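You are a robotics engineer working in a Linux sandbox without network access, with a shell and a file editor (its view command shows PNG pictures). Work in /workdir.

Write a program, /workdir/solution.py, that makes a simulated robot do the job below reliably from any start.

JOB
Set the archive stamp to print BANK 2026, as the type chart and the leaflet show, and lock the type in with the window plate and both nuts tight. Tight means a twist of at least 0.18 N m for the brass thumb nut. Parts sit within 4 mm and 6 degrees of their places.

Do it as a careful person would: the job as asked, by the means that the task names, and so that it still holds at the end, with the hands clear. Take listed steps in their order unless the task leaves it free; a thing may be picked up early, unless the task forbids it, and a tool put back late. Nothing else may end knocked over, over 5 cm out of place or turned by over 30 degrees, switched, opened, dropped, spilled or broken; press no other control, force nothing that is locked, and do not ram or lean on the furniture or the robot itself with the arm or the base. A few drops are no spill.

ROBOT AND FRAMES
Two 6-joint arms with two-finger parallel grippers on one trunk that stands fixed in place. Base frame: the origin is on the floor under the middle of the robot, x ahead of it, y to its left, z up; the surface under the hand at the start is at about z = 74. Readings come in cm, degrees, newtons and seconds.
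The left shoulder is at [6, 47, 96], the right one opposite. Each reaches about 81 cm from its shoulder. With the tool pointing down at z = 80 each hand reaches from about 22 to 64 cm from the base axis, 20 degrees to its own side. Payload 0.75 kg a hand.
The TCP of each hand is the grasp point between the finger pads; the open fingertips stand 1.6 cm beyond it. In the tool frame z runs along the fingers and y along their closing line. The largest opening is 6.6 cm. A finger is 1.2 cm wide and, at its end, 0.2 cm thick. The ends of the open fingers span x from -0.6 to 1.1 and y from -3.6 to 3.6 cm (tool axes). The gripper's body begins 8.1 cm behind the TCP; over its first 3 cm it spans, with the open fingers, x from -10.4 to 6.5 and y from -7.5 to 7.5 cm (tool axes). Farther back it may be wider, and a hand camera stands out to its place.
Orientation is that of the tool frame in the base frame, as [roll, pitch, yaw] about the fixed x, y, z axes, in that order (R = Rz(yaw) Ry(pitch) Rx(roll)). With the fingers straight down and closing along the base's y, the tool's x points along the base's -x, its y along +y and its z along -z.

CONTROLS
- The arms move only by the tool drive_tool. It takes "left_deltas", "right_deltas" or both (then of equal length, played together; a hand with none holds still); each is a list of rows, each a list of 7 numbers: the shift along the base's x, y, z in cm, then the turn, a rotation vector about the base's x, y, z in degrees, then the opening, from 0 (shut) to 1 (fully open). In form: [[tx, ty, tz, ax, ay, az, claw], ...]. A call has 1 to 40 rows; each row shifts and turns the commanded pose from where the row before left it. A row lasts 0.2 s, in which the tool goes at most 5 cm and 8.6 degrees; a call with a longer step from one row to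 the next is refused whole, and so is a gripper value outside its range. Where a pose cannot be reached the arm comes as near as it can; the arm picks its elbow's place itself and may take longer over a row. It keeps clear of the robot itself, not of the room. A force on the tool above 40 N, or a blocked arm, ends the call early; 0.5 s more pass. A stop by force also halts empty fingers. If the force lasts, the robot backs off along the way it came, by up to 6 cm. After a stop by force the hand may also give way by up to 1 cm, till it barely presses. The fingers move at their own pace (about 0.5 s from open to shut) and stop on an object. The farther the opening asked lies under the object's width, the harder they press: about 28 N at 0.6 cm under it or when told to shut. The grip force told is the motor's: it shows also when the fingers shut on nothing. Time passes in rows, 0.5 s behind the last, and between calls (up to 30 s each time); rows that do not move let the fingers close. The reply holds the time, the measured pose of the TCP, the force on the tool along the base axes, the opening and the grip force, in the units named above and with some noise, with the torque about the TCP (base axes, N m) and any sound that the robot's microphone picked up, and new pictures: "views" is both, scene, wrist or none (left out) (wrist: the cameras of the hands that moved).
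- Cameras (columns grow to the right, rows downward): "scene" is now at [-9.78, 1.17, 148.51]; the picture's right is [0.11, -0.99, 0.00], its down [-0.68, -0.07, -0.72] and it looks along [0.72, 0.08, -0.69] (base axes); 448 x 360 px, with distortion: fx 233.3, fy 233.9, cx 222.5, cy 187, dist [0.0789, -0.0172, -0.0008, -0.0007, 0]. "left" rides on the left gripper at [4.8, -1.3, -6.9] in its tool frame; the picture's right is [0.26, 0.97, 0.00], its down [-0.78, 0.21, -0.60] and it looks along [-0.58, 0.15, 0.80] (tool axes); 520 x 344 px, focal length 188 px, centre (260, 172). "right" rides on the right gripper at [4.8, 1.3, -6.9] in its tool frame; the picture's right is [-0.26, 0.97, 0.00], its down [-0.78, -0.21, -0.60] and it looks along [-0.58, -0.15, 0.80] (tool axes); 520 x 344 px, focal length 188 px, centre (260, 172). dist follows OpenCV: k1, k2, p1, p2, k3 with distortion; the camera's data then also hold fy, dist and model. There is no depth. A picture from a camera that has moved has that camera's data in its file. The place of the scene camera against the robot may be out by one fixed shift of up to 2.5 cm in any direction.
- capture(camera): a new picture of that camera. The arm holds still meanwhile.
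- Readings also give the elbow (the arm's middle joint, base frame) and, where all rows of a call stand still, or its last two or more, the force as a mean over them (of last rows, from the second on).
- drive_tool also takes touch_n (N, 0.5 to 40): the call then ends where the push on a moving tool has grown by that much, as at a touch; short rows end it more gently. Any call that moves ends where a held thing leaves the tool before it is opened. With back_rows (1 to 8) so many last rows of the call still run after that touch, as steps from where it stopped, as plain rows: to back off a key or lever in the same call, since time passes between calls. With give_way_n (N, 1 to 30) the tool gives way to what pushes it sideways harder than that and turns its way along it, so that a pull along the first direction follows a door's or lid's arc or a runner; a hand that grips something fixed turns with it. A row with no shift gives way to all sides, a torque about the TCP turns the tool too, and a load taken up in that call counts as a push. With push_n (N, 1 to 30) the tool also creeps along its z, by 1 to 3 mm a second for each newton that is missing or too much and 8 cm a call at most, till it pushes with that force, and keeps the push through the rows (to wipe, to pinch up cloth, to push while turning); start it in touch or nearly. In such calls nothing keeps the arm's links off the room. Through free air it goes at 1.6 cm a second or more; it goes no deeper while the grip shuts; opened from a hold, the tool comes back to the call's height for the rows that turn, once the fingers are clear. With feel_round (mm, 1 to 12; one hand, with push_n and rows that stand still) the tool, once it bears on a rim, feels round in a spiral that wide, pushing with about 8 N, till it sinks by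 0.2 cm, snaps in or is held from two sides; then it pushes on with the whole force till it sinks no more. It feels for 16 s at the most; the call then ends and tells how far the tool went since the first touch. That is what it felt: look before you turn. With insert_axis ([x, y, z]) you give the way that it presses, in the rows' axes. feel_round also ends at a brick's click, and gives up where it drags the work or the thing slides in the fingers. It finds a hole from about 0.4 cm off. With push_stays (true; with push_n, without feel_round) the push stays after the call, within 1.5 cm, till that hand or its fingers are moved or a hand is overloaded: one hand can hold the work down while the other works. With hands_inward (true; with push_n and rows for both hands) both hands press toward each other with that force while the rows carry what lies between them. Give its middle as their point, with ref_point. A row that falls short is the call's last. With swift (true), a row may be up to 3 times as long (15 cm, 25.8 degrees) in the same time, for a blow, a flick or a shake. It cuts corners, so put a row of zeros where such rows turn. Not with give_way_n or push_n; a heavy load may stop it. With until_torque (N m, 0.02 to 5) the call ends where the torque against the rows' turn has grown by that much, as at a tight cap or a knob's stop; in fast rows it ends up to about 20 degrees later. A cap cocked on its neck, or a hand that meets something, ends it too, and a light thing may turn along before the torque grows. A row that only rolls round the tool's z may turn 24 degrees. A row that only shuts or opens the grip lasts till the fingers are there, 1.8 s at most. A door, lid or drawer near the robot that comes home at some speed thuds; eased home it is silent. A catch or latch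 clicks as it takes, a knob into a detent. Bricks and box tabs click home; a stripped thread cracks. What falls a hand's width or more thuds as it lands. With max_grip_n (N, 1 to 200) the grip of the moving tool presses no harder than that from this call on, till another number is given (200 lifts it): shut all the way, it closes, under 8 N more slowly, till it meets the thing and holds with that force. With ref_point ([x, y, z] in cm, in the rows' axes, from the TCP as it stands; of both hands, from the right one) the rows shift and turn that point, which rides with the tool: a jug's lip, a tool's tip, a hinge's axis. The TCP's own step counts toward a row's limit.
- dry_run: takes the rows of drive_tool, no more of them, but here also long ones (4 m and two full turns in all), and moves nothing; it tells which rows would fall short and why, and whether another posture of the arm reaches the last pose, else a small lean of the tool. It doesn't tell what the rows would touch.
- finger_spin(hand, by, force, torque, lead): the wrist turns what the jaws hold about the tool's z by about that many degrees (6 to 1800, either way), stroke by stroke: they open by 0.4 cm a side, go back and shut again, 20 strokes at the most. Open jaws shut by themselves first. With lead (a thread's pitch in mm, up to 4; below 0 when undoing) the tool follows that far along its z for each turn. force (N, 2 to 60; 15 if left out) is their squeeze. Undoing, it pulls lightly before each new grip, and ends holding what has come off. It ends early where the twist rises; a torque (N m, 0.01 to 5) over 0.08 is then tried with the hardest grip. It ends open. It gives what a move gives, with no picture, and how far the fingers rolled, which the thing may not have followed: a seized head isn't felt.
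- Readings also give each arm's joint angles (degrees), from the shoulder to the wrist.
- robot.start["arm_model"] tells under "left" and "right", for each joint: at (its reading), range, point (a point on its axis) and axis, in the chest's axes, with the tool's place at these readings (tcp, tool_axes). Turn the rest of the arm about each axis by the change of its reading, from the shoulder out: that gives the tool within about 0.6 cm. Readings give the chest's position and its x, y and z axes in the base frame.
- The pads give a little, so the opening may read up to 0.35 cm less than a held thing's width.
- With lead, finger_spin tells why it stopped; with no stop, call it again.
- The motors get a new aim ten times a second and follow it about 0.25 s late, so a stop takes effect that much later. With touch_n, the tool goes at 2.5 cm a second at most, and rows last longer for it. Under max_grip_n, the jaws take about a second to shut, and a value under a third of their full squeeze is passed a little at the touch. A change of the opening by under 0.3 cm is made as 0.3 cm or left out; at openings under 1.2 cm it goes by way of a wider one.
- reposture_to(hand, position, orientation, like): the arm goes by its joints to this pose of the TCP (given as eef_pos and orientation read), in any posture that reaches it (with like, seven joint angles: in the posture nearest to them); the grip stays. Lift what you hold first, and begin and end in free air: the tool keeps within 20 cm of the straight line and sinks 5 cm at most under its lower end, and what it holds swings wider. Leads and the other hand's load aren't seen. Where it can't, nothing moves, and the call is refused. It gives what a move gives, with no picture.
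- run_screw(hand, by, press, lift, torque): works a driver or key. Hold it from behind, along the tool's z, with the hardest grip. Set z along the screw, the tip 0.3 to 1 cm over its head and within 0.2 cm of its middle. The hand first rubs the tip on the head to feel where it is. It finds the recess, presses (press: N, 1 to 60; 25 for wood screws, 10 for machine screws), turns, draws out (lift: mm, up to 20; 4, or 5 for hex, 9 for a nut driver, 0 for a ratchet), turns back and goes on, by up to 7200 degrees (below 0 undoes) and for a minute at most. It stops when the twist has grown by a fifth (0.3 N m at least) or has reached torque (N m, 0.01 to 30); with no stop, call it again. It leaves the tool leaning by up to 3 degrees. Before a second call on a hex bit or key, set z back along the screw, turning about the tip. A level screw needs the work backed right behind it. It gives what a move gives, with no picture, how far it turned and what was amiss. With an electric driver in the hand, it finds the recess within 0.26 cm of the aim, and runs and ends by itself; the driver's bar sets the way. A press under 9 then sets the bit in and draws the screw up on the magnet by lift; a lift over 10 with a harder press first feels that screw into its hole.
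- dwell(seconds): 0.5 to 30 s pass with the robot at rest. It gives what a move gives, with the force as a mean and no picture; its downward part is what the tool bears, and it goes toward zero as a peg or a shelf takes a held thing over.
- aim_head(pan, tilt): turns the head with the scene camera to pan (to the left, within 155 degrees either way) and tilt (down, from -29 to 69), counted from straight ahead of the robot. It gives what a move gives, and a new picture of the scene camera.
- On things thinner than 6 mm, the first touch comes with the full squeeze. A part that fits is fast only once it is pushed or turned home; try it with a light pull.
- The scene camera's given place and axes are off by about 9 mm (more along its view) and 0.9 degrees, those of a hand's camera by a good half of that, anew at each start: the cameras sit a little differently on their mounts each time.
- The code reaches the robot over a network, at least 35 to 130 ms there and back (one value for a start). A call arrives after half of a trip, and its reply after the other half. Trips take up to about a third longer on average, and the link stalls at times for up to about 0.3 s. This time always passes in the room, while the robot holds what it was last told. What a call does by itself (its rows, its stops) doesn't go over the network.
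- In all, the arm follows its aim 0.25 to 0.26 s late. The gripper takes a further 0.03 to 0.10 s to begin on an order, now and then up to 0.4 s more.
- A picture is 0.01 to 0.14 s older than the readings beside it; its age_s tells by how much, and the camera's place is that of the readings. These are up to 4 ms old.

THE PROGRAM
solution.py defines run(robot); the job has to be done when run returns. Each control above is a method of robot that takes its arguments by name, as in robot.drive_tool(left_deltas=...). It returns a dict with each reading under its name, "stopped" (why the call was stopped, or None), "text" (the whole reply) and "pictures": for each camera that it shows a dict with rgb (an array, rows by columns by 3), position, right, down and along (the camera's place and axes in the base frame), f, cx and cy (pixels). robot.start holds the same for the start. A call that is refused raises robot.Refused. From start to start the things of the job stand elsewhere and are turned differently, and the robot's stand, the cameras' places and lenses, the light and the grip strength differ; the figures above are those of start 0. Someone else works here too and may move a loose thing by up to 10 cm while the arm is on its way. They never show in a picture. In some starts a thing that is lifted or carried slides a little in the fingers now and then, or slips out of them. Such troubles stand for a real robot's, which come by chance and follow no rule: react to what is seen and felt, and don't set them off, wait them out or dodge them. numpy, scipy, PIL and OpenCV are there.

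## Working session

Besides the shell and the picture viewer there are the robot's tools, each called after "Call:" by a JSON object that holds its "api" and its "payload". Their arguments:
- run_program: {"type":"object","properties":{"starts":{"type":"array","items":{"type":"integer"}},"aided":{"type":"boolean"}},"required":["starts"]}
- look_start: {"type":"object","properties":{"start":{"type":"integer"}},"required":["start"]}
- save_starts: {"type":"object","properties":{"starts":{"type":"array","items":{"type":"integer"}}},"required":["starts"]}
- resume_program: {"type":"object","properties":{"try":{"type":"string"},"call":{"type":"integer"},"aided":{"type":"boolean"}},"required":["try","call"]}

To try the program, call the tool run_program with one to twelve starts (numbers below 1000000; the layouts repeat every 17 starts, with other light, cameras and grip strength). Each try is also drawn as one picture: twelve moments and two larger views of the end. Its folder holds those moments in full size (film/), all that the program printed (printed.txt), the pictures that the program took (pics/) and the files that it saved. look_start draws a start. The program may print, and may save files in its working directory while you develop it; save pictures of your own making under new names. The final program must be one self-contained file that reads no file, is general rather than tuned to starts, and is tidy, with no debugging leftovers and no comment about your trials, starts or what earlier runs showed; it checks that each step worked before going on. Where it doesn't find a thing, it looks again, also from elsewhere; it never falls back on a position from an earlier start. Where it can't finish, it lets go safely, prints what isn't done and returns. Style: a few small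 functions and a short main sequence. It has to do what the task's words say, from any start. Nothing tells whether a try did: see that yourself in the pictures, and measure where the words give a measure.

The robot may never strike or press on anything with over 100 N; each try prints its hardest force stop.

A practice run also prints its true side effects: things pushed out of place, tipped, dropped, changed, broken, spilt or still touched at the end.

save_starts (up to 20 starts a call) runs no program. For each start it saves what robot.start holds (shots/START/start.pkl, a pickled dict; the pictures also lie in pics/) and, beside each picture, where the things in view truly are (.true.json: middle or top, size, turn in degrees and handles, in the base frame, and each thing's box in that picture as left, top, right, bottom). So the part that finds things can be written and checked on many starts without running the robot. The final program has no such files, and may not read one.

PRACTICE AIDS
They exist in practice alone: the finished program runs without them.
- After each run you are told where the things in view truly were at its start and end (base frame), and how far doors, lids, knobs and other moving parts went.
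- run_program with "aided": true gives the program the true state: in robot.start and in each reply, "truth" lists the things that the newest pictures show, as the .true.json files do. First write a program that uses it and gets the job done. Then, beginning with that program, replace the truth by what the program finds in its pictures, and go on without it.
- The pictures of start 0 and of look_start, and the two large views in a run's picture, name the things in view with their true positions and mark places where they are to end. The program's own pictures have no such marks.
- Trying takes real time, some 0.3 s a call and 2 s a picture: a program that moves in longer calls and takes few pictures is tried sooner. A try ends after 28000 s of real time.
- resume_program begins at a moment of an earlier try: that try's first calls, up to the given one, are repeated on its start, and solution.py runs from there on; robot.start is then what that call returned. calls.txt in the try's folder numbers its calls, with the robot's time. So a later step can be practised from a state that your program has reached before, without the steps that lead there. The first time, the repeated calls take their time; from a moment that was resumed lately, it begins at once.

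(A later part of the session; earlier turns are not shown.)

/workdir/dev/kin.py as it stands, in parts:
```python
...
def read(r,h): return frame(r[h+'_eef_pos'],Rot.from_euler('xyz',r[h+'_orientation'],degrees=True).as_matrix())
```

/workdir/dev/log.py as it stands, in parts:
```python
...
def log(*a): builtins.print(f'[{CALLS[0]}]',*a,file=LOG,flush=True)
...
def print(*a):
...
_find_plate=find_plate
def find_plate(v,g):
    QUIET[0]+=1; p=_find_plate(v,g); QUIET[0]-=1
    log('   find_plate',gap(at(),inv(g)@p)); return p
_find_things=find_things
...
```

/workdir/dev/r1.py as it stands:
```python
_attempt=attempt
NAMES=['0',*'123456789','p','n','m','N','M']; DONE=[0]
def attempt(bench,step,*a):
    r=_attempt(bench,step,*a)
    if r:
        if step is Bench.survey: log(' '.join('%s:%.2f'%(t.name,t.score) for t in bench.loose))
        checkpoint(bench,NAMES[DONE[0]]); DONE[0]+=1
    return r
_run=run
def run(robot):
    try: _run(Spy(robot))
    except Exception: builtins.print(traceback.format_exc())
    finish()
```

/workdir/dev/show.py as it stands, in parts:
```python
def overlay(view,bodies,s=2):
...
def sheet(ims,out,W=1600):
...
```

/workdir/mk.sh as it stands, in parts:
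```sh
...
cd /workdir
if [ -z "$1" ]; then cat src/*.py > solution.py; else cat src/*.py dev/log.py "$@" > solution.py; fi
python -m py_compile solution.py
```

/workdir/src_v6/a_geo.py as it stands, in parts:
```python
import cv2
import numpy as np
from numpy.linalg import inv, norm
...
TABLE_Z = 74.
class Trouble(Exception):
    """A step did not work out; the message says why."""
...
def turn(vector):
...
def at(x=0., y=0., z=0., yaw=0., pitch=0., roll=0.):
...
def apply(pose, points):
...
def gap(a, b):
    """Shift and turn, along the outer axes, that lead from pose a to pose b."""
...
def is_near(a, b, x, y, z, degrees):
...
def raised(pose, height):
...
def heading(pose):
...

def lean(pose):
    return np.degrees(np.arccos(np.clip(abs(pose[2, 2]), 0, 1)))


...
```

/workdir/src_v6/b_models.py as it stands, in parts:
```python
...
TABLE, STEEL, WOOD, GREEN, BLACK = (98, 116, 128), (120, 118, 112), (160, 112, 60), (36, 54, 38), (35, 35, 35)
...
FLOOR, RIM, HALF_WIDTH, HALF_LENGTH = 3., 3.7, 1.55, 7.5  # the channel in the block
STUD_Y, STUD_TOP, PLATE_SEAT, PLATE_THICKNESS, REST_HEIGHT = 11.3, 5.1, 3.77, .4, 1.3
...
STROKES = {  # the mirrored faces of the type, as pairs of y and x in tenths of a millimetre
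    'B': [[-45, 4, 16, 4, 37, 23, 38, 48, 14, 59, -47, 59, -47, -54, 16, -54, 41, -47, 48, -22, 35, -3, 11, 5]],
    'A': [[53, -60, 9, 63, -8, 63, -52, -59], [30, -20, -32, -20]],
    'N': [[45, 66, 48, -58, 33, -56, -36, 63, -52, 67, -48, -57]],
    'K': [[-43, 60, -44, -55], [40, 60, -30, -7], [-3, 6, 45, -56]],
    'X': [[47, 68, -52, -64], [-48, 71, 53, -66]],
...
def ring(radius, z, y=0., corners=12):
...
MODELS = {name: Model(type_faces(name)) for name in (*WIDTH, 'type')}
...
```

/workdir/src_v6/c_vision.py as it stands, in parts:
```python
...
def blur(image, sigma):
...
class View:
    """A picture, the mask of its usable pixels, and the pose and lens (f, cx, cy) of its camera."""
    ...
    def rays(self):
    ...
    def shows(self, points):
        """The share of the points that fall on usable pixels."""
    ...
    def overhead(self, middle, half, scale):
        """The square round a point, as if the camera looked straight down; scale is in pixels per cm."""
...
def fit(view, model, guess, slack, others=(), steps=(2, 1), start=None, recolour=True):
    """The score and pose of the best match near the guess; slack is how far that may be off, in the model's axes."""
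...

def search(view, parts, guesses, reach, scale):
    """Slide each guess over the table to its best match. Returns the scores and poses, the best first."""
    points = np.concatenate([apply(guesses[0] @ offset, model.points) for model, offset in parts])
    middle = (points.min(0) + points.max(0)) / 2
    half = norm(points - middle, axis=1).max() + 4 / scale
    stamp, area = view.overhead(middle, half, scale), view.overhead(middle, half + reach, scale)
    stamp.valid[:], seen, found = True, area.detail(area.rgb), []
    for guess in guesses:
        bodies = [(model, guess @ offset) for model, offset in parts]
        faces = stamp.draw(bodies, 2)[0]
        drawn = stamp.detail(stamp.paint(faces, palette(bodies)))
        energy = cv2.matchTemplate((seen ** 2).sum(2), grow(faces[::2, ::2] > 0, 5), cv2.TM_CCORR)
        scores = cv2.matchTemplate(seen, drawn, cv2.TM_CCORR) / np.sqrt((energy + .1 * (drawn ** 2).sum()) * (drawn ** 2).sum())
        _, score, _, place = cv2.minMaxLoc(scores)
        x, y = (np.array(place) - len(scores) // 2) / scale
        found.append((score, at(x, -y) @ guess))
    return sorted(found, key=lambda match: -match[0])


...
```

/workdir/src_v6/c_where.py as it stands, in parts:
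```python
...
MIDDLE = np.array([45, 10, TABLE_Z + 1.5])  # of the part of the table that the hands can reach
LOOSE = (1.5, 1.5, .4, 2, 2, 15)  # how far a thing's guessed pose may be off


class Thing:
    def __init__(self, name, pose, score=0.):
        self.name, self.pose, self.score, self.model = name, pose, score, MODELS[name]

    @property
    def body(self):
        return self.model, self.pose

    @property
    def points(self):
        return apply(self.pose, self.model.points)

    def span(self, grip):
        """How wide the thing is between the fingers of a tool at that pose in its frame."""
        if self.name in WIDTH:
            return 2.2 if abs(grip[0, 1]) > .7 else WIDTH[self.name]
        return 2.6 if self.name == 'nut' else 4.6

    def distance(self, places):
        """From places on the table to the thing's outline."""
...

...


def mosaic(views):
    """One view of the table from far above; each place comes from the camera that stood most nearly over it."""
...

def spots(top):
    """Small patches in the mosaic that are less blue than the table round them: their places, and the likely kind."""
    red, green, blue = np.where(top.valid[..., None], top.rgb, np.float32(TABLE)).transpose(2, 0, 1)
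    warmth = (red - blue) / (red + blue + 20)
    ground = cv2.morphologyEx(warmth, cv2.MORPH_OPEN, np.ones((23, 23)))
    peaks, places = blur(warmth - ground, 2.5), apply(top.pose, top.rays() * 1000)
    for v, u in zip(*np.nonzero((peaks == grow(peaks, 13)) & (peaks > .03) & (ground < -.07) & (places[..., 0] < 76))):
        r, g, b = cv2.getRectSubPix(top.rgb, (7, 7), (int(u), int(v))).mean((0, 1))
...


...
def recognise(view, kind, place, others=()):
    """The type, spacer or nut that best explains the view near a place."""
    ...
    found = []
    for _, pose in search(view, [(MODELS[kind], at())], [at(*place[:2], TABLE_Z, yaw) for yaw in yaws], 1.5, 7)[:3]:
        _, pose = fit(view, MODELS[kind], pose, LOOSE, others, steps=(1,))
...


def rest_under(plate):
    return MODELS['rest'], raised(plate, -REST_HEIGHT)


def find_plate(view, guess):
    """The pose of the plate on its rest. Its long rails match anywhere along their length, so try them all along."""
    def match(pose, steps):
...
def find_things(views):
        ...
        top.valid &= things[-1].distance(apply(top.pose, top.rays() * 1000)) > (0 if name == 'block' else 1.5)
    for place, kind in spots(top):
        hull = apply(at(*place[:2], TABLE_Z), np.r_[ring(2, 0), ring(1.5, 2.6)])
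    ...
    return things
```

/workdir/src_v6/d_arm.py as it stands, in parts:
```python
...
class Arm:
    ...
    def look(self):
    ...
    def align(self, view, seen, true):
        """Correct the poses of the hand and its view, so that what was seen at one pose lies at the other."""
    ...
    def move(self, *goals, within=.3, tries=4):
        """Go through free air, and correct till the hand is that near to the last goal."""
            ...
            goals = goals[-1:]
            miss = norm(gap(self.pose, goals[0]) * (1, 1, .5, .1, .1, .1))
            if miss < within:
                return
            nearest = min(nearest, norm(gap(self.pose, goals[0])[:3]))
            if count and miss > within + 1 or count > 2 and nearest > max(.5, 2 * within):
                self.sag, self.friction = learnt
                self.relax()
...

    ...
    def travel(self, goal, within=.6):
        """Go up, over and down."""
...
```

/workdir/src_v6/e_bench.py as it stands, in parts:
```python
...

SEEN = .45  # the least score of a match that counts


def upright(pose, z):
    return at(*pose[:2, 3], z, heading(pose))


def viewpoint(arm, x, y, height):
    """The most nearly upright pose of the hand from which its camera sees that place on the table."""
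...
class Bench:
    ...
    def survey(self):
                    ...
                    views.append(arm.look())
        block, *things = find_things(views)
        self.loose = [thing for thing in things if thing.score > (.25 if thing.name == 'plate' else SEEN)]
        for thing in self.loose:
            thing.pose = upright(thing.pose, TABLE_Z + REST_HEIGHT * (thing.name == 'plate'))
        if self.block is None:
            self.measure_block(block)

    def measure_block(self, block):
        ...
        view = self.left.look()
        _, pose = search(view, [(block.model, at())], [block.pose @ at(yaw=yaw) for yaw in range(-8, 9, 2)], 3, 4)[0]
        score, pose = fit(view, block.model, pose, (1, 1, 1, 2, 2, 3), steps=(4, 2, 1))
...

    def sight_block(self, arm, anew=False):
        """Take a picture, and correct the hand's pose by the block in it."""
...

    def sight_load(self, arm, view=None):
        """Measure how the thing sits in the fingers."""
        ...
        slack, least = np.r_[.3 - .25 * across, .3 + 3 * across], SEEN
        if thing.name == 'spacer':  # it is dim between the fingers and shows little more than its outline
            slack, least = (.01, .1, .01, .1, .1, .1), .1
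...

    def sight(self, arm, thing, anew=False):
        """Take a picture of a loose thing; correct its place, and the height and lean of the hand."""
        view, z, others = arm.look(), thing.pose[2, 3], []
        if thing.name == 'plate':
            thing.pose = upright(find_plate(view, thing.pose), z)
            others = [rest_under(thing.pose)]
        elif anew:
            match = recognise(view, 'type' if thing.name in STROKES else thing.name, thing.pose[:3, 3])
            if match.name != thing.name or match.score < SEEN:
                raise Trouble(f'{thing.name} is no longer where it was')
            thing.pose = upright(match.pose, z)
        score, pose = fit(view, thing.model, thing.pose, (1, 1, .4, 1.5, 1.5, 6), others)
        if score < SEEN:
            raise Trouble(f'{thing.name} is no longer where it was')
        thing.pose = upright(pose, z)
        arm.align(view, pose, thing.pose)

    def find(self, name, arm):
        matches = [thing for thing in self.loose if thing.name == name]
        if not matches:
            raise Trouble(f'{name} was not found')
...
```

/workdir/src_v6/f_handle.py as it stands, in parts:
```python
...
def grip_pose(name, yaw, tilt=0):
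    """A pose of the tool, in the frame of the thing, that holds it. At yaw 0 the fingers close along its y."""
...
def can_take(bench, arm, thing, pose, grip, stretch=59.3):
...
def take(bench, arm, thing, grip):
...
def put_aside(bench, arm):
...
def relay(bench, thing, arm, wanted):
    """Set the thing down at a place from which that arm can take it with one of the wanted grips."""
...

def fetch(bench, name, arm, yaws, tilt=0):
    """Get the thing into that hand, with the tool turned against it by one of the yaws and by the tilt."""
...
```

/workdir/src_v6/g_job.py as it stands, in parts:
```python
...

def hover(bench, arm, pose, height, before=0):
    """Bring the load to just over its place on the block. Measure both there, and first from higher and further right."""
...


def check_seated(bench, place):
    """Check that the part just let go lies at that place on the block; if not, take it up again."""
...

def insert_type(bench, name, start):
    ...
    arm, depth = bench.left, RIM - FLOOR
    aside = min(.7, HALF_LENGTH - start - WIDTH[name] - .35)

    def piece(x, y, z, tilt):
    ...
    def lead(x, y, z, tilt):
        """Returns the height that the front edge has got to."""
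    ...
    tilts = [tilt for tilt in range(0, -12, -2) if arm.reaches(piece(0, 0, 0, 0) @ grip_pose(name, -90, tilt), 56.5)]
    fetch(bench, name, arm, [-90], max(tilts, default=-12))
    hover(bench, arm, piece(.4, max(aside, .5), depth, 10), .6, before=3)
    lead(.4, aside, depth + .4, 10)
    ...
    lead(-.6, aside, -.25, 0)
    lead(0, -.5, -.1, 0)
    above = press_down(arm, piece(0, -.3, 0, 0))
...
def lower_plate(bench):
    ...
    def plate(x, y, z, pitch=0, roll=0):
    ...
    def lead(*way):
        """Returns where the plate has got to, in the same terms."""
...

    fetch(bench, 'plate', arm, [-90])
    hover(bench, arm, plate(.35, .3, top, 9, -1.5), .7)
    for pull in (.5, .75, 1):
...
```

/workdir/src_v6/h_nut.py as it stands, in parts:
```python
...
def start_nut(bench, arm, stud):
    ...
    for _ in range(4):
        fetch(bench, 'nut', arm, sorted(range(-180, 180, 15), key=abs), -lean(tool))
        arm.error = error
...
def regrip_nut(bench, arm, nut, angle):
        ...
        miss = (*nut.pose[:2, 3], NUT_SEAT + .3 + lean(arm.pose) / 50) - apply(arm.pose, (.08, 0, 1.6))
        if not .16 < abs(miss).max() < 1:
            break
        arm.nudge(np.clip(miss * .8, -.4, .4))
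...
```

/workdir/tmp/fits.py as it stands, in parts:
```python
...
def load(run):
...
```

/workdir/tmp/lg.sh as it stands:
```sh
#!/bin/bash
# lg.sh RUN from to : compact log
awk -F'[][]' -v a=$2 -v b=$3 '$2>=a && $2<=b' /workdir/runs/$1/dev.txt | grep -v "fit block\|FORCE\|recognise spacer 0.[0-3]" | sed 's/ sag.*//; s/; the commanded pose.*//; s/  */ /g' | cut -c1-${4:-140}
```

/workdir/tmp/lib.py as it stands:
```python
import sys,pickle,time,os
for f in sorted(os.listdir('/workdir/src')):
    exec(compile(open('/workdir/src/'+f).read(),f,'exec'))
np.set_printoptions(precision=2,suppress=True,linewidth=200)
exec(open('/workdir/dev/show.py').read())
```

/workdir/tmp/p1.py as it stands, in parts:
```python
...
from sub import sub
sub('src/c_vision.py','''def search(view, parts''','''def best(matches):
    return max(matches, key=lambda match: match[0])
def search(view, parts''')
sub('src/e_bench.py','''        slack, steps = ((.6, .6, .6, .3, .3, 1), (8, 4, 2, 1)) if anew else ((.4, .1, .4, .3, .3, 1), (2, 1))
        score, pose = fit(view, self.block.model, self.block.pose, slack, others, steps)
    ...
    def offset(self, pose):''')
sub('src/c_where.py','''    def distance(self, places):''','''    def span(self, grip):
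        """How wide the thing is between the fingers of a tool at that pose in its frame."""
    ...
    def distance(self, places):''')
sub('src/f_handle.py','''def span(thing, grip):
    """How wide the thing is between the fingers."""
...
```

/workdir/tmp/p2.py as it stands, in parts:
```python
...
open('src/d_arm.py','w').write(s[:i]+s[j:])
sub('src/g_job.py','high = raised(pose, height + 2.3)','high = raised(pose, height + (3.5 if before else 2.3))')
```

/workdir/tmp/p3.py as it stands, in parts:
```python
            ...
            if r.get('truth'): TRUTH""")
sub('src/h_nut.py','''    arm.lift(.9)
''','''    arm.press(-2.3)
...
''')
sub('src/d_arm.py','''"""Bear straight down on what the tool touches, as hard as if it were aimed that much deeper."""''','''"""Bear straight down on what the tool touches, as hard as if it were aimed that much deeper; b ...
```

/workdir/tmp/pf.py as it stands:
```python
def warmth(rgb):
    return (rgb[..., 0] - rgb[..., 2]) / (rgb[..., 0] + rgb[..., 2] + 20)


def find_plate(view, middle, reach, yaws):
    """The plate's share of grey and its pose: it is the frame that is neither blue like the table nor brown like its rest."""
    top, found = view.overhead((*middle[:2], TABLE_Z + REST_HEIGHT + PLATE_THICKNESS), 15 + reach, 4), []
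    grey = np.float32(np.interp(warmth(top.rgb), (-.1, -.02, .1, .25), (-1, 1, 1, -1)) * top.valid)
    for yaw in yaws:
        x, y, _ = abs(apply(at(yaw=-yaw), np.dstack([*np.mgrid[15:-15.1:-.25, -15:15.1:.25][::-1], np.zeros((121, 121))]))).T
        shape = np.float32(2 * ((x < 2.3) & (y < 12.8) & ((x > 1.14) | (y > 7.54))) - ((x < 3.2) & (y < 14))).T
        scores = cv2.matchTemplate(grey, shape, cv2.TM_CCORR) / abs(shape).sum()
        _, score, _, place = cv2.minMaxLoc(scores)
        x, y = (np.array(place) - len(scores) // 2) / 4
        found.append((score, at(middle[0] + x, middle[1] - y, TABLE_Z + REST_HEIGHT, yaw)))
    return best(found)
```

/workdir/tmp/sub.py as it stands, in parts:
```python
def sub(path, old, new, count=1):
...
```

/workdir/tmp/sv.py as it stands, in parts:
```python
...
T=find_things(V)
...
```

```bash
cd /workdir && cat > tmp/x.py <<'EOF'
import re,glob,numpy as np
n=0
for p in sorted(glob.glob('runs/06[23]_*/dev.txt')):
    prev=None
    for l in open(p):
        m=re.match(r'\[(\d+)\]\s+([lr]) to \[(.*?)\] off \[(.*?)\]',l)
        if not m: continue
        g=m[3]; off=np.array(m[4].split(),float)
        if prev and prev[0]==g and int(m[1])==prev[2]+1:
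            n+=1
            if off[2]>.45: print(p[5:17],m[1],g,prev[1][:3],off[:3])
        prev=(g,off,int(m[1]))
print(n)
EOF
python tmp/x.py; tmp/lg.sh 063_start114 325 360
```

```text
062_start107 498 45.32 -0.53 80.36 [-0.3  -0.3  -0.52] [0.39 0.17 0.54]
062_start108 408 43.93 17.24 81.44 [ 0.15 -0.09  0.92] [ 0.25 -0.11  0.78]
062_start108 409 43.93 17.24 81.44 [ 0.25 -0.11  0.78] [ 0.27 -0.12  0.73]
063_start114 253 44.08 16.10 81.38 [ 0.09 -0.04  0.86] [ 0.18 -0.11  0.79]
063_start114 254 44.08 16.10 81.38 [ 0.18 -0.11  0.79] [ 0.21 -0.15  0.78]
063_start114 255 44.08 16.10 81.38 [ 0.21 -0.15  0.78] [ 0.27 -0.21  0.73]
063_start114 262 44.05 16.12 81.37 [ 0.1  -0.01  0.8 ] [ 0.14 -0.17  0.79]
063_start114 263 44.05 16.12 81.37 [ 0.14 -0.17  0.79] [ 0.21 -0.26  0.72]
063_start114 264 44.05 16.12 81.37 [ 0.21 -0.26  0.72] [ 0.25 -0.25  0.67]
063_start114 285 44.06 16.07 81.43 [0.23 0.03 0.85] [ 0.24 -0.02  0.83]
063_start114 286 44.06 16.07 81.43 [ 0.24 -0.02  0.83] [ 0.25 -0.1   0.8 ]
063_start114 287 44.06 16.07 81.43 [ 0.25 -0.1   0.8 ] [ 0.26 -0.16  0.78]
063_start114 294 44.05 16.07 81.42 [ 0.12 -0.    1.05] [ 0.17 -0.04  1.  ]
063_start114 295 44.05 16.07 81.42 [ 0.17 -0.04  1.  ] [ 0.26 -0.14  0.95]
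063_start114 339 44.09 17.47 81.31 [ 0.19 -0.04  1.28] [ 0.31 -0.16  1.22]
063_start114 340 44.09 17.47 81.31 [ 0.31 -0.16  1.22] [ 0.34 -0.25  1.19]
063_start114 341 44.09 17.47 81.31 [ 0.34 -0.25  1.19] [ 0.37 -0.14  0.96]
063_start114 348 44.25 16.78 80.42 [ 0.17 -0.02  1.43] [ 0.25 -0.07  1.4 ]
063_start114 349 44.25 16.78 80.42 [ 0.25 -0.07  1.4 ] [ 0.34 -0.13  1.36]
063_start114 350 44.25 16.78 80.42 [ 0.34 -0.13  1.36] [ 0.4  -0.2   1.34]
246
[326] grip 3.88 3.88
[327] r to [33.03 -0.36 80.64] off [-0.05 -0.06 -0.15 -0.30 0.29 0.08] w 3.88
[328] r to [32.00 -46.98 91.00] off [0.13 -0.01 0.42 -0.02 -1.14 0.14] w 3.88
[329] l to [33.02 1.00 84.40] off [-0.17 0.27 -0.79 0.96 0.83 -0.18] w 3.78
[330] recognise 6 0.80 [32.27 0.58 73.86] 8
[330] fit 6 0.93 [0.06 0.06 0.08 0.82 -0.03 0.77]
[330] error l [-0.90 -0.52 -0.62 -0.04 -2.66 -0.14]
[331] l to [32.34 0.55 80.40] off [0.19 -0.08 0.12 -0.27 -0.57 0.11] w 3.78
[332] fit 6 0.92 [-0.01 0.05 -0.02 0.07 0.09 0.10]
[332] error l [-0.91 -0.51 -0.60 -0.09 -2.77 -0.14]
[333] l to [32.33 0.60 76.90] off [-0.08 0.00 -0.06 0.06 0.09 0.03] w 3.78
[334] grip 0 2.08
[335] l to [32.19 0.56 80.31] off [-0.05 0.12 -0.32 0.46 0.18 0.32] w 2.08
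[336] l to [44.07 14.32 84.84] off [0.02 -0.10 0.17 -0.42 0.05 0.07] w 2.08
[337] error l [-0.87 -0.16 -0.16 -0.45 -2.36 -0.64]
[337] fit 6 0.78 [-0.01 -0.13 0.02 0.28 0.02 -0.00]
[338] l to [44.09 17.47 81.31] off [0.19 -0.04 1.28 -0.30 -0.72 -0.13] w 2.1
[339] l to [44.09 17.47 81.31] off [0.31 -0.16 1.22 -0.90 -0.92 -0.04] w 2.12
[340] l to [44.09 17.47 81.31] off [0.34 -0.25 1.19 -0.79 -1.32 -0.32] w 2.12
[341] l to [44.09 17.47 81.31] off [0.37 -0.14 0.96 -0.80 -1.22 0.18] w 2.16
[342] Trouble: the left hand is held back.
[343] l to [44.49 17.63 85.60] off [-0.07 -0.03 0.12 0.01 -0.10 -0.30] w 2.1
[344] grip 5.279999999999999 5.28
[345] l to [44.09 14.47 84.81] off [-0.02 0.04 -0.03 -0.01 -0.02 0.05] w 2.1
[346] error l [-0.88 -0.57 -0.06 0.51 -2.32 -0.69]
[346] fit 6 0.57 [0.01 0.48 0.87 -5.22 -0.10 -0.01]
[347] l to [44.25 16.78 80.42] off [0.17 -0.02 1.43 -0.09 -0.69 -0.36] w 2.1
[348] l to [44.25 16.78 80.42] off [0.25 -0.07 1.40 -0.49 -0.90 -0.19] w 2.1
[349] l to [44.25 16.78 80.42] off [0.34 -0.13 1.36 -0.79 -1.00 -0.10] w 2.1
[350] l to [44.25 16.78 80.42] off [0.40 -0.20 1.34 -0.98 -1.31 -0.12] w 2.12
[351] Trouble: the left hand is held back.
[352] l to [44.64 16.59 85.77] off [0.03 0.09 -0.05 0.19 -0.10 0.20] w 2.12
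[353] grip 6.6 6.58
[354] l to [33.02 0.37 77.37] off [-0.10 0.08 -0.15 0.18 0.30 0.13] w 2.1
[355] fit 6 0.85 [-0.01 -0.16 0.08 -5.59 -0.03 -0.02]
[356] drive_tool STOPPED stopped in row 5 (left hand): the force on the tool passed its limit at 40 N (the readings are from after the stop)
[357] Trouble: stopped in row 5 (left hand): the force on the tool passed its limit at 40 N (the readings are from after the stop)
[358] l to [33.14 0.32 80.76] off [0.03 0.03 -0.68 0.20 0.19 0.14] w 2.08
[359] grip 6.6 6.58
[360] l to [33.03 0.36 77.24] off [-0.05 0.03 -0.06 0.01 -0.26 -0.15] w 2.08
```

```bash
cd /workdir && cat > tmp/x.py <<'EOF'
exec(open('tmp/sub.py').read())
W,B,H,G,N,D='src/c_where.py','src/e_bench.py','src/f_handle.py','src/g_job.py','src/h_nut.py','src/d_arm.py'
# --- B: plate by its grey colour
sub(W,'''def spots(top):
    """Small patches in the mosaic that are less blue than the table round them: their places, and the likely kind."""
    red, green, blue = np.where(top.valid[..., None], top.rgb, np.float32(TABLE)).transpose(2, 0, 1)
    warmth = (red - blue) / (red + blue + 20)
    ground = cv2.morphologyEx(warmth, cv2.MORPH_OPEN, np.ones((23, 23)))
    peaks, places = blur(warmth - ground, 2.5), apply(top.pose, top.rays() * 1000)
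''','''def warmth(rgb):
    return (rgb[..., 0] - rgb[..., 2]) / (rgb[..., 0] + rgb[..., 2] + 20)


def spots(top):
    """Small patches in the mosaic that are less blue than the table round them: their places, and the likely kind."""
    warm = warmth(np.where(top.valid[..., None], top.rgb, np.float32(TABLE)))
    ground = cv2.morphologyEx(warm, cv2.MORPH_OPEN, np.ones((23, 23)))
    peaks, places = blur(warm - ground, 2.5), apply(top.pose, top.rays() * 1000)
''')
s=open(W).read()
a=s.index('def rest_under'); b=s.index('    for place, kind in spots(top):')
s=s[:a]+'''def find_plate(view, middle, reach, yaws):
    """The plate is the frame that is neither blue like the table nor brown like the rest that it lies on."""
    top, found = view.overhead((*middle[:2], TABLE_Z + REST_HEIGHT + PLATE_THICKNESS), 15 + reach, 4), []
    grey = np.float32(np.interp(warmth(top.rgb), (-.1, -.02, .1, .25), (-1, 1, 1, -1)) * top.valid)
    down, across = np.mgrid[-60:61, -60:61] / 4
    for yaw in yaws:
        x, y, _ = abs(np.dstack([across, -down, 0 * down]) @ turn((0, 0, yaw))).transpose(2, 0, 1)
        shape = np.float32(2 * ((x < 2.3) & (y < 12.8) & ((x > 1.14) | (y > 7.54))) - ((x < 3.2) & (y < 14)))
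        _, score, _, place = cv2.minMaxLoc(cv2.matchTemplate(grey, shape, cv2.TM_CCORR) / abs(shape).sum())
        x, y = np.array(place) / 4 - reach
        found.append(Thing('plate', at(middle[0] + x, middle[1] - y, TABLE_Z + REST_HEIGHT, yaw), score))
    return max(found, key=lambda thing: thing.score)


def find_things(views):
    top, guesses = mosaic(views), [at(*MIDDLE[:2], TABLE_Z, yaw) for yaw in range(-90, 90, 3)]
    places = apply(top.pose, top.rays() * 1000)
    block = Thing('block', search(top, MODELS['block'], guesses, 35, 3)[0][1])
    top.valid &= block.distance(places) > 0
    things = [block, find_plate(top, MIDDLE, 35, range(-90, 90, 3))]
    top.valid &= things[1].distance(places) > 1.5
'''+s[b:]
s=s.replace("search(view, [(MODELS[kind], at())], [","search(view, MODELS[kind], [")
open(W,'w').write(s)
V='src/c_vision.py'
sub(V,"def search(view, parts, guesses, reach, scale):","def search(view, model, guesses, reach, scale):")
sub(V,"    points = np.concatenate([apply(guesses[0] @ offset, model.points) for model, offset in parts])\n","    points = apply(guesses[0], model.points)\n")
sub(V,"        bodies = [(model, guess @ offset) for model, offset in parts]\n","        bodies = [(model, guess)]\n")
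sub(B,"search(view, [(block.model, at())], [","search(view, block.model, [")
s=open(B).read()
a=s.index('    def sight(self, arm'); b=s.index('    def find(self')
s=s[:a]+'''    def sight(self, arm, thing, anew=False):
        """Take a picture of a loose thing; correct its place, and the height and lean of the hand."""
        view, z, place = arm.look(), thing.pose[2, 3], thing.pose[:3, 3]
        if anew:
            match = (find_plate(view, place, 5, heading(thing.pose) + np.arange(-12, 13, 1.5)) if thing.name == 'plate'
                     else recognise(view, 'type' if thing.name in STROKES else thing.name, place))
            if match.name != thing.name or not match.is_sure:
                raise Trouble(f'{thing.name} is no longer where it was')
            thing.pose = upright(match.pose, z)
        if thing.name == 'plate':
            rest = MODELS['rest'], raised(thing.pose, -REST_HEIGHT)
            score, pose = fit(view, *thing.body, (1, 1, .4, 1, .3, 3), [rest], (4, 2, 1))
        else:
            score, pose = fit(view, *thing.body, (1, 1, .4, 1.5, 1.5, 6))
        if score < SEEN:
            raise Trouble(f'{thing.name} is no longer where it was')
        thing.pose = upright(pose, z)
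        arm.align(view, pose, thing.pose)

'''+s[b:]
s=s.replace("[thing for thing in things if thing.score > (.25 if thing.name == 'plate' else SEEN)]","[thing for thing in things if thing.is_sure]")
s=s.replace("SEEN = .45  # the least score of a match that counts\n\n\n","")
open(B,'w').write(s)
sub(W,"LOOSE = (1.5, 1.5, .4, 2, 2, 15)  # how far a thing's guessed pose may be off\n","LOOSE = (1.5, 1.5, .4, 2, 2, 15)  # how far a thing's guessed pose may be off\nSEEN = .45  # the least score of a match that counts\n")
sub(W,'''    def span(self, grip):''','''    @property
    def is_sure(self):
        return self.score > (.3 if self.name == 'plate' else SEEN)

    def span(self, grip):''')
# --- A: plate measured over the bare table first
sub(B,"    def sight_load(self, arm, view=None):","    def sight_load(self, arm, view=None, anew=True):")
sub(B,"        if thing.name == 'spacer':  # it is dim","        if thing.name == 'plate' and not anew:  # over the row, the edge of a type is easily taken for the window's end\n            slack[1] = .02\n        if thing.name == 'spacer':  # it is dim")
s=open(G).read()
a=s.index('def hover('); b=s.index('def check_seated')
s=s[:a]+'''def hover(bench, arm, pose, height, aside=None):
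    """Bring the load to just over its place on the block. Measure both there, and first from higher up and aside."""
    way = [raised(pose, height + 3.5), raised(pose, height)] if aside else [raised(pose, height)]
    first = at(*aside) @ way[0] if aside else raised(pose, height + 2.3)
    arm.travel(first @ inv(arm.hold))
    bench.sight_load(arm, bench.sight_block(arm, anew=True))
    arm.move(*[goal @ inv(arm.hold) for goal in way], within=.15)
    bench.sight_load(arm, bench.sight_block(arm), anew=False)


'''+s[b:]
open(G,'w').write(s)
sub(G,"    hover(bench, arm, plate(.35, .3, top, 9, -1.5), .7)","    hover(bench, arm, plate(.35, .3, top, 9, -1.5), .7, aside=(-5.5, 0))")
# --- D
sub(G,"aside = min(.7, HALF_LENGTH","aside = min(1, HALF_LENGTH")
sub(G,"hover(bench, arm, piece(.4, max(aside, .5), depth, 10), .6, before=3)","hover(bench, arm, piece(.4, 1.2, depth, 10), .6, aside=(0, -3.5))")
sub(G,"lead(0, -.5, -.1, 0)","lead(0, -.8, -.1, 0)")
sub(D,'''            miss = norm(gap(self.pose, goals[0]) * (1, 1, .5, .1, .1, .1))
            if miss < within:
                return
            nearest = min(nearest, norm(gap(self.pose, goals[0])[:3]))
            if count and miss > within + 1 or count > 2 and nearest > max(.5, 2 * within):
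''','''            left = gap(self.pose, goals[0])
            miss, nearest = norm(left * (1, 1, .5, .1, .1, .1)), min(nearest, norm(left[:3]))
            if miss < within:
                return
            if count and (miss > within + 1 or -left[2] > within + .45) or count > 2 and nearest > max(.5, 2 * within):
''')
# --- C
s=open(H).read()
a=s.index('def fetch(')
s=s[:a]+'''def fetch(bench, name, arm, wanted):
    """Get the thing into that hand with one of the wanted grips, the earlier the better."""
    if arm.load and (name == 'plate' or any(is_near(inv(arm.hold), grip, .7, .7, .6, 10) for grip in wanted)):
        return
    for holder in bench.arms:
        if holder.load:
            put_aside(bench, holder)
    thing = bench.find(name, arm)
    for _ in range(3):
        for stretch, grip in itertools.product((58, 59.3) if name == 'plate' else (58.6,), wanted):
            if can_take(bench, arm, thing, thing.pose, grip, stretch):
                return take(bench, arm, thing, at(y=.3 * (name == 'spacer')) @ grip)
        relay(bench, thing, arm, wanted)
    raise Trouble(f'{name} could not be brought into reach')
'''
open(H,'w').write(s)
sub('src/a_geo.py','import cv2\n','import itertools\n\nimport cv2\n')
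sub(G,"fetch(bench, name, arm, [-90], max(tilts, default=-12))","fetch(bench, name, arm, [grip_pose(name, -90, max(tilts, default=-12))])")
sub(G,"fetch(bench, 'plate', arm, [-90])","fetch(bench, 'plate', arm, [at(pitch=-tilt) @ grip_pose('plate', -90) for tilt in (0, 2, 4, 6)])")
sub(N,"fetch(bench, 'nut', arm, sorted(range(-180, 180, 15), key=abs), -lean(tool))","fetch(bench, 'nut', arm, [grip_pose('nut', yaw, -lean(tool)) for yaw in sorted(range(-180, 180, 15), key=abs)])")
# --- E
sub(N,"        if not .16 < abs(miss).max() < 1:\n","        if abs(miss).max() < .16 or norm(miss[:2]) > 1 or abs(miss[2]) > 2:\n")
sub('dev/log.py','''def find_plate(v,g):
    QUIET[0]+=1; p=_find_plate(v,g); QUIET[0]-=1
    log('   find_plate',gap(at(),inv(g)@p)); return p''','''def find_plate(v,m,*a):
    t=_find_plate(v,m,*a)
    log('   find_plate %.2f'%t.score,t.pose[:3,3]-m,'%.1f'%heading(t.pose)); return t''')
EOF
python tmp/x.py && ./mk.sh dev/r1.py && cat tmp/sv.py && cat > tmp/y.py <<'EOF'
exec(open('/workdir/tmp/lib.py').read())
import glob
for p in sorted(glob.glob('runs/063_*/survey*.pkl'))[:14]:
    views=[View(np.float32(a),b,c,d) for a,b,c,d in pickle.load(open(p,'rb'))]
    t0=time.time(); T=find_things(views)
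    print(p[5:],T[1].pose[:2,3],'%.0f %.2f'%(heading(T[1].pose),T[1].score),''.join(sorted(t.name[0] for t in T[2:] if t.is_sure)),'%.0fs'%(time.time()-t0),flush=True)
EOF
python tmp/y.py
```

```text
exec(open('tmp/fits.py').read().split('if __name__')[0])
import glob
run=sys.argv[1]
V=[View(np.float32(r),v,p,l) for r,v,p,l in pickle.load(open(sorted(glob.glob(f'runs/{run}/survey*.pkl'),key=lambda s:int(s.split('survey')[1][:-4]))[0],'rb'))]
top=mosaic(V)
T=find_things(V)
for t in T[:2]: print(t.name,t.score,t.pose[:3,3],heading(t.pose))
F=load(run)
ims=[overlay(top,[t.body for t in T[:2]],2)]
for n in sys.argv[2:]:
    f=[f for f in F if f['n']==int(n)][-1]
    ims.append(overlay(f['view'],[(f['model'],f['out'])]+f['oth'],2))
sheet(ims,'tmp/a.png')
063_start114/survey44.pkl [60.5  25.25] 18 0.74 02256ABKNXnnss 5s
063_start115/survey139.pkl [57.75 39.75] -12 0.68 02256KNXnns 4s
063_start115/survey44.pkl [58. 40.] -12 0.74 02256ABKNXnns 5s
063_start116/survey358.pkl [59.5 34.5] -9 0.89 5Xnns 3s
063_start116/survey402.pkl [59.75 34.5 ] -9 0.82 5Xnn 3s
063_start116/survey44.pkl [59.5 35. ] -6 0.73 02256ABKNXnnss 5s
063_start116/survey451.pkl [59.25 33.25] -9 0.74 5Xnns 4s
063_start116/survey497.pkl [59.  33.5] -9 0.78 5Xnnns 3s
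063_start116/survey541.pkl [59.25 33.25] -9 0.73 5Xnn 4s
063_start116/survey585.pkl [59.25 33.25] -9 0.73 5Xnn 4s
063_start116/survey631.pkl [59.  33.5] -9 0.79 5Xnnns 3s
063_start117/survey154.pkl [61.25 28.  ] -12 0.84 02256KNXnns 4s
063_start117/survey395.pkl [61.5 28. ] -9 0.80 5Xnns 3s
063_start117/survey439.pkl [61.5 28. ] -9 0.80 5Xnn 3s
```

```bash
cd /workdir && cat > tmp/y.py <<'EOF'
exec(open('/workdir/tmp/lib.py').read())
import glob
ims=[]
for p in ['runs/063_start116/survey497.pkl','runs/063_start114/survey44.pkl']:
    views=[View(np.float32(a),b,c,d) for a,b,c,d in pickle.load(open(p,'rb'))]
    T=find_things(views)
    print([(t.name,t.pose[:2,3].round(1),round(float(t.score),2)) for t in T[2:] if t.name in('nut','spacer')])
    ims.append(overlay(mosaic(views),[t.body for t in T if t.is_sure],2))
sheet(ims,'tmp/a.png')
EOF
python tmp/y.py
```

```text
[('spacer', array([70.8, 65.6]), 0.19), ('spacer', array([14.6, 63.3]), 0.13), ('spacer', array([15.6, 51.4]), 0.23), ('spacer', array([19. , 48.9]), 0.09), ('spacer', array([18.7, 43.9]), 0.13), ('nut', array([57.3, 43.6]), 0.39), ('nut', array([56.5, 39.7]), 0.35), ('spacer', array([14.8, 39.1]), 0.16), ('nut', array([56.1, 34.7]), 0.2), ('spacer', array([66.5, 34.2]), 0.26), ('spacer', array([18.7, 26.9]), 0.12), ('nut', array([52.2, 23.7]), 0.46), ('spacer', array([39.1, 17.1]), 0.39), ('spacer', array([63.6, 15.2]), 0.23), ('spacer', array([66.8,  7.8]), 0.26), ('spacer', array([40.4,  9. ]), 0.21), ('spacer', array([21.9,  6.2]), 0.08), ('spacer', array([47.7,  3.2]), 0.37), ('nut', array([58.5, -5.9]), 0.93), ('spacer', array([ 12.6, -19.9]), 0.04), ('nut', array([ 59. , -19.6]), 0.94), ('spacer', array([ 64.5, -21.6]), 0.45), ('spacer', array([ 13.7, -37.4]), 0.06)]
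[('spacer', array([15.7, 58.2]), 0.06), ('spacer', array([67. , 51.6]), 0.35), ('spacer', array([20.8, 46.9]), 0.06), ('spacer', array([21. , 41.6]), 0.1), ('spacer', array([15.6, 35.1]), 0.09), ('spacer', array([66.9, 31.4]), 0.36), ('spacer', array([32.1, 31.9]), 0.78), ('spacer', array([20.5, 24.7]), 0.09), ('spacer', array([48.6, 22.8]), 0.47), ('spacer', array([48.7, 16.4]), 0.43), ('spacer', array([50.7, 10.4]), 0.38), ('spacer', array([72.3,  7.3]), 0.36), ('spacer', array([42.3, -2.3]), 0.29), ('nut', array([61.7, -5.9]), 0.87), ('spacer', array([20.4, -7.9]), 0.09), ('nut', array([ 54.7, -17.8]), 0.93), ('spacer', array([ 17.6, -21.1]), 0.03), ('spacer', array([ 74.7, -25.8]), 0.43), ('spacer', array([ 18.1, -26.5]), 0.1), ('spacer', array([ 18.8, -34.8]), 0.1), ('spacer', array([ 19. , -39.5]), 0.16)]
```

View /workdir/tmp/a.png

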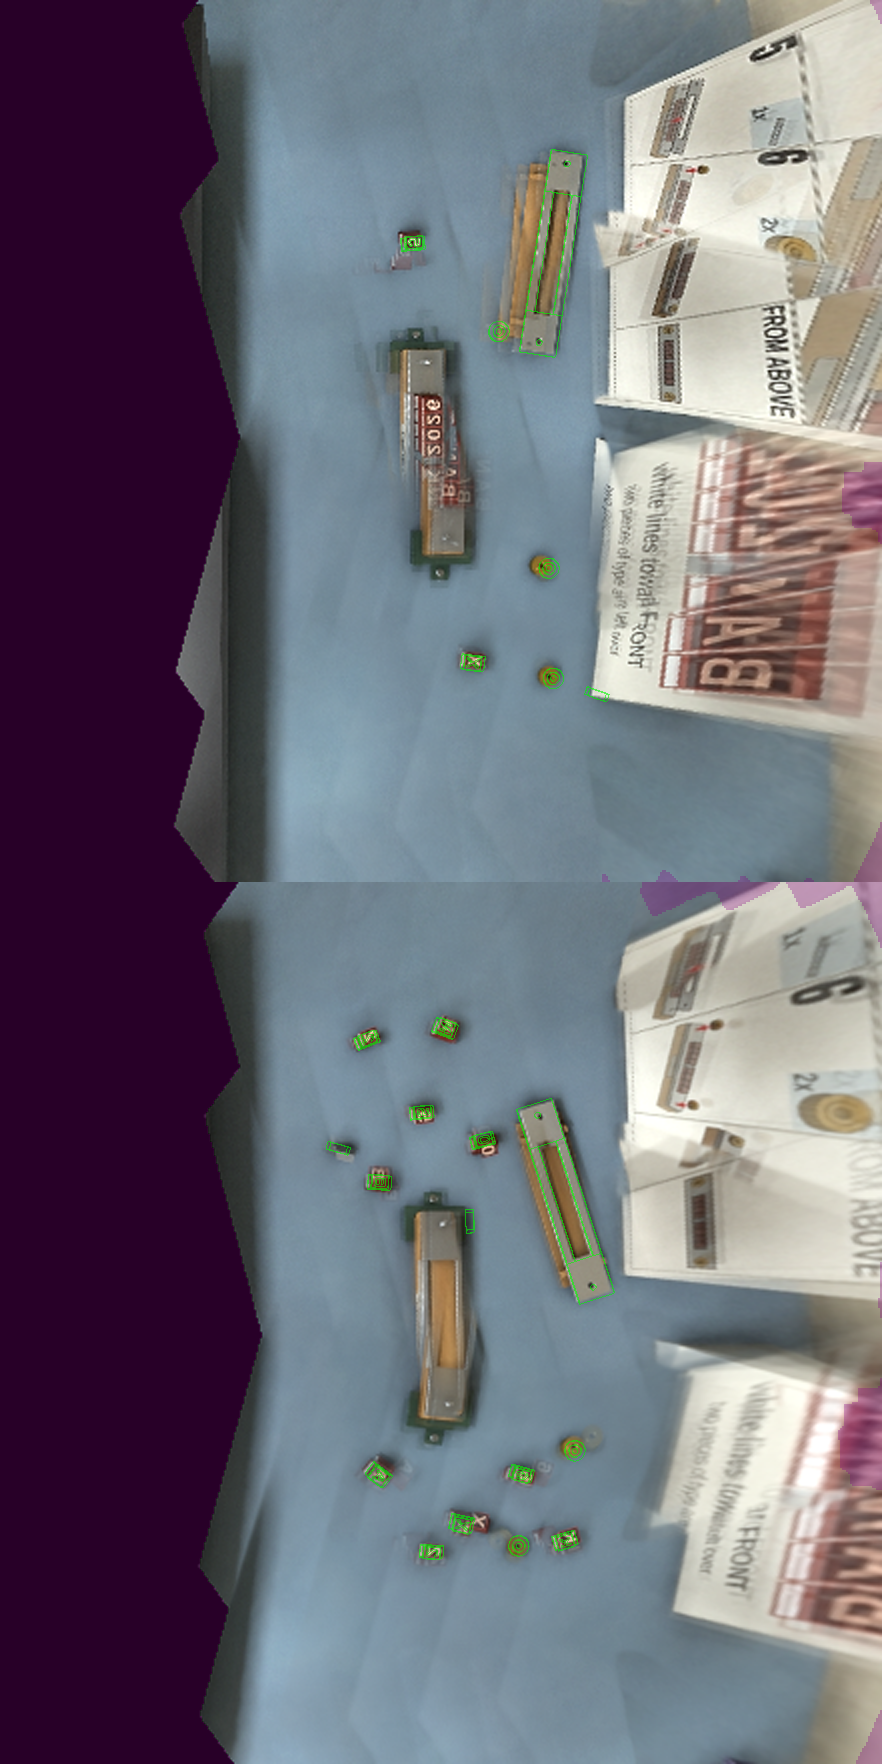

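```bash
cd /workdir && cat > tmp/y.py <<'EOF'
exec(open('/workdir/tmp/lib.py').read())
import glob
P=sorted(glob.glob('runs/06[23]_*/survey*.pkl')+glob.glob('runs/057_*/survey*.pkl'))
for p in P[int(sys.argv[1])::2]:
    views=[View(np.float32(a),b,c,d) for a,b,c,d in pickle.load(open(p,'rb'))]
    T=find_things(views)
    print(p[5:],'P%.2f'%T[1].score,' '.join('%s:%.2f(%.0f,%.0f)'%(t.name,t.score,*t.pose[:2,3]) for t in sorted(T[2:],key=lambda t:-t.score) if .42<t.score<.76),'|',''.join(sorted(t.name[0] for t in T[2:] if t.score>=.76)),flush=True)
EOF
export OMP_NUM_THREADS=1; (python tmp/y.py 0 > tmp/ms1.txt 2>&1 &) ; python tmp/y.py 1 > tmp/ms2.txt 2>&1; sleep 8; sort tmp/ms1.txt tmp/ms2.txt
```

```text
057_start100/survey44.pkl P0.80 spacer:0.46(49,22) | 02256ABKNXnns
057_start100/survey612.pkl P0.23  | 5X
057_start101/survey1045.pkl P0.24  | 5X
057_start101/survey1250.pkl P0.24  | 5X
057_start101/survey1442.pkl P0.26 nut:0.43(42,18) | X
057_start101/survey1637.pkl P0.25 spacer:0.43(17,-25) | 5X
057_start101/survey44.pkl P0.66 spacer:0.50(49,21) | 02256ABKNXnns
057_start101/survey573.pkl P0.22  | 5Xn
057_start101/survey674.pkl P0.23  | 5X
057_start101/survey859.pkl P0.25 nut:0.42(57,41) | X
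057_start101/survey95.pkl P0.68  | 02256ABKNXnns
057_start102/survey44.pkl P0.62 spacer:0.75(45,32) spacer:0.51(61,-24) | 02256ABKNXnn
057_start103/survey44.pkl P0.77 spacer:0.76(45,32) | 02256ABKNXnn
057_start104/survey248.pkl P0.70 spacer:0.43(63,49) | 0256Xnn
057_start104/survey44.pkl P0.66 spacer:0.48(50,21) | 02256ABKNXnns
057_start105/survey1045.pkl P0.23 spacer:0.57(49,19) spacer:0.50(48,9) nut:0.45(59,36) spacer:0.43(49,14) | 5X
057_start105/survey1091.pkl P0.27 spacer:0.49(63,15) spacer:0.48(49,17) | 5X
057_start105/survey1137.pkl P0.30 spacer:0.43(64,16) | 5
057_start105/survey1184.pkl P0.23 spacer:0.56(49,19) spacer:0.48(48,9) nut:0.44(59,35) spacer:0.43(49,14) | 5X
057_start105/survey1230.pkl P0.25 spacer:0.50(49,17) spacer:0.49(63,15) | 5X
057_start105/survey198.pkl P0.50 6:0.69(37,-1) | 0225AKNXnn
057_start105/survey400.pkl P0.60  | 0256Xnn
057_start105/survey44.pkl P0.51 spacer:0.72(53,26) | 02256AKNXnn
057_start105/survey786.pkl P0.32 nut:0.63(46,-2) | 5Xn
057_start105/survey90.pkl P0.65 spacer:0.74(53,25) | 02256ABKNXnn
057_start105/survey951.pkl P0.28 spacer:0.51(49,16) spacer:0.50(63,15) spacer:0.46(49,19) | 5X
057_start105/survey998.pkl P0.30 spacer:0.43(64,16) | 5
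062_start106/survey44.pkl P0.77  | 02256ABKNXnns
062_start106/survey475.pkl P0.29  | 5Xnn
062_start107/survey44.pkl P0.81 spacer:0.75(32,22) | 02256ABKNXnn
062_start108/survey121.pkl P0.62 spacer:0.70(35,26) | 02256AKNXnn
062_start108/survey296.pkl P0.73 spacer:0.45(70,-28) | 02256Xnn
062_start108/survey44.pkl P0.68 spacer:0.76(36,25) | 02256ABKNXnn
062_start109/survey298.pkl P0.72 spacer:0.46(16,-21) | 0256Xnn
062_start109/survey44.pkl P0.63 spacer:0.51(50,21) | 02256ABKNXnns
062_start109/survey494.pkl P0.33 spacer:0.45(61,16) | 5Xnn
062_start110/survey44.pkl P0.62  | 02256ABKNXnns
062_start111/survey44.pkl P0.74  | 02256ABKNXnns
062_start111/survey575.pkl P0.26  | 5X
062_start112/survey44.pkl P0.56 spacer:0.45(60,34) | 02256ABKNXnns
062_start113/survey44.pkl P0.80 spacer:0.49(65,18) | 02256ABKNXnns
063_start114/survey44.pkl P0.74 spacer:0.47(49,23) spacer:0.43(75,-26) spacer:0.43(49,16) | 02256ABKNXnns
063_start115/survey139.pkl P0.68  | 02256KNXnns
063_start115/survey44.pkl P0.74 spacer:0.76(34,27) | 02256ABKNXnn
063_start116/survey358.pkl P0.89 spacer:0.48(66,10) spacer:0.44(65,-21) nut:0.42(57,43) | 5Xnn
063_start116/survey402.pkl P0.82 spacer:0.42(67,36) | 5Xnn
063_start116/survey44.pkl P0.73 spacer:0.52(49,20) spacer:0.42(48,16) | 02256ABKNXnns
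063_start116/survey451.pkl P0.74 spacer:0.51(65,-22) | 5Xnn
063_start116/survey497.pkl P0.78 nut:0.46(52,24) spacer:0.45(64,-22) | 5Xnn
063_start116/survey541.pkl P0.73  | 5Xnn
063_start116/survey585.pkl P0.73  | 5Xnn
063_start116/survey631.pkl P0.79 nut:0.47(52,24) spacer:0.46(65,-22) | 5Xnn
063_start117/survey154.pkl P0.84  | 02256KNXnns
063_start117/survey395.pkl P0.80 spacer:0.49(73,9) | 5Xnn
063_start117/survey439.pkl P0.80  | 5Xnn
063_start117/survey44.pkl P0.81 spacer:0.45(49,18) spacer:0.44(49,22) | 02256ABKNXnns
063_start117/survey483.pkl P0.80  | 5Xnn
063_start117/survey527.pkl P0.81 spacer:0.42(17,37) | 5Xnn
063_start117/survey571.pkl P0.80  | 5Xnn
063_start117/survey615.pkl P0.81 spacer:0.43(60,4) | 5Xnn
063_start117/survey659.pkl P0.80  | 5Xnn
063_start118/survey275.pkl P0.67  | 256Xnn
063_start118/survey44.pkl P0.64 spacer:0.49(49,21) | 02256ABKNXnns
063_start118/survey446.pkl P0.25  | 5Xnn
063_start118/survey601.pkl P0.26  | 5Xn
063_start118/survey682.pkl P0.25  | 5X
063_start119/survey44.pkl P0.65 spacer:0.75(45,32) spacer:0.48(61,-24) | 02256ABKNXnn
063_start119/survey95.pkl P0.68 spacer:0.43(61,-24) | 02256ABKNXnns
063_start120/survey296.pkl P0.75  | 56Xnn
063_start120/survey44.pkl P0.77  | 02256ABKNXnns
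063_start121/survey44.pkl P0.64 spacer:0.53(50,21) | 02256ABKNXnns
063_start121/survey508.pkl P0.46 spacer:0.46(64,48) | 5Xnn
063_start121/survey552.pkl P0.45 spacer:0.43(18,-25) | 5Xnn
063_start121/survey596.pkl P0.49  | 5Xnn
063_start122/survey44.pkl P0.58 spacer:0.70(54,26) spacer:0.51(50,21) | 02256AKNXnn
```

```bash
cd /workdir && cat > tmp/x.py <<'EOF'
exec(open('tmp/sub.py').read())
W,B='src/c_where.py','src/e_bench.py'
sub(W,'''    @property
    def is_sure(self):
        return self.score > (.3 if self.name == 'plate' else SEEN)

''','')
sub(B,"not match.is_sure","match.score < SEEN")
s=open(W).read()
a=s.index('def find_things')
s=s[:a]+'''def find_things(views):
    """The block, roughly, and the loose things."""
    top, guesses = mosaic(views), [at(*MIDDLE[:2], TABLE_Z, yaw) for yaw in range(-90, 90, 3)]
    places, things = apply(top.pose, top.rays() * 1000), []
    block = Thing('block', search(top, MODELS['block'], guesses, 35, 3)[0][1])
    top.valid &= block.distance(places) > 0
    plate = find_plate(top, MIDDLE, 35, range(-90, 90, 3))
    if plate.score > .4:
        things.append(plate)
        top.valid &= plate.distance(places) > 1.5
    for place, kind in spots(top):
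        hull = apply(at(*place[:2], TABLE_Z), np.r_[ring(2, 0), ring(1.5, 2.6)])
        nearest = sorted(views, key=lambda view: norm(view.pose[:3, 3] - place) / (view.shows(hull) ** 3 + .01))
        thing = max((recognise(view, kind, place) for view in nearest[:2]), key=lambda thing: thing.score)
        if thing.score > .58:
            things.append(Thing(thing.name, upright(thing.pose, TABLE_Z), thing.score))
    return block, things
'''
open(W,'w').write(s)
sub(B,'''        block, *things = find_things(views)
        self.loose = [thing for thing in things if thing.is_sure]
        for thing in self.loose:
            thing.pose = upright(thing.pose, TABLE_Z + REST_HEIGHT * (thing.name == 'plate'))
''','''        block, self.loose = find_things(views)
''')
sub(B,'''def upright(pose, z):
    return at(*pose[:2, 3], z, heading(pose))


''','')
sub('src/a_geo.py','''def lean(pose):''','''def upright(pose, z):
    return at(*pose[:2, 3], z, heading(pose))


def lean(pose):''')
EOF
python tmp/x.py && ./mk.sh dev/r1.py && cat > tmp/y.py <<'EOF'
exec(open('/workdir/tmp/lib.py').read())
ims=[]
for p in ['runs/063_start122/survey44.pkl']:
    views=[View(np.float32(a),b,c,d) for a,b,c,d in pickle.load(open(p,'rb'))]
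    b,T=find_things(views)
    print([(t.name,t.pose[:2,3].round(1),round(float(t.score),2)) for t in T])
    ims.append(overlay(mosaic(views),[t.body for t in [b]+T],2))
sheet(ims,'tmp/a.png')
EOF
python tmp/y.py; grep "recognise\|CHECKPOINT 0" runs/063_start122/dev.txt | head -30 | grep -v "spacer 0.[0-3]"
```

```text
[('plate', array([61. , 25.2]), 0.58), ('N', array([39.7, 45.5]), 0.8), ('2', array([46.1, 40.6]), 0.82), ('5', array([42.9, 36.5]), 0.82), ('0', array([37.9, 27.3]), 0.83), ('spacer', array([53.5, 25.6]), 0.7), ('6', array([37.3, -0.8]), 0.83), ('nut', array([56.3, -5. ]), 0.93), ('K', array([60.9, -9.5]), 0.88), ('A', array([ 32.7, -10.5]), 0.81), ('X', array([ 49.2, -16.5]), 0.83), ('2', array([ 43.1, -20. ]), 0.85), ('nut', array([ 63. , -23.2]), 0.94)]
[44]    recognise N 0.78 [39.76 46.30 74.32] -21
[44]    recognise N 0.80 [39.65 45.46 74.68] -21
[44]    recognise 2 0.82 [46.05 41.50 74.27] -23
[44]    recognise 2 0.82 [46.09 40.64 74.49] -23
[44]    recognise 5 0.79 [42.95 37.29 73.79] -2
[44]    recognise 5 0.82 [42.86 36.47 74.35] -2
[44]    recognise A 0.12 [45.74 35.67 73.92] 90
[44]    recognise B 0.08 [48.97 35.46 74.08] 163
[44]    recognise nut 0.25 [57.29 35.36 74.08] -2
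[44]    recognise nut 0.17 [57.74 35.11 73.61] -28
[44]    recognise 0 0.83 [37.90 27.30 74.10] -23
[44]    recognise K 0.06 [36.51 25.26 73.44] -44
[44]    recognise spacer 0.70 [53.50 25.64 74.30] -28
[44]    recognise spacer 0.51 [50.02 20.76 73.95] 85
[44]    recognise spacer 0.41 [69.20 12.23 74.04] -23
```

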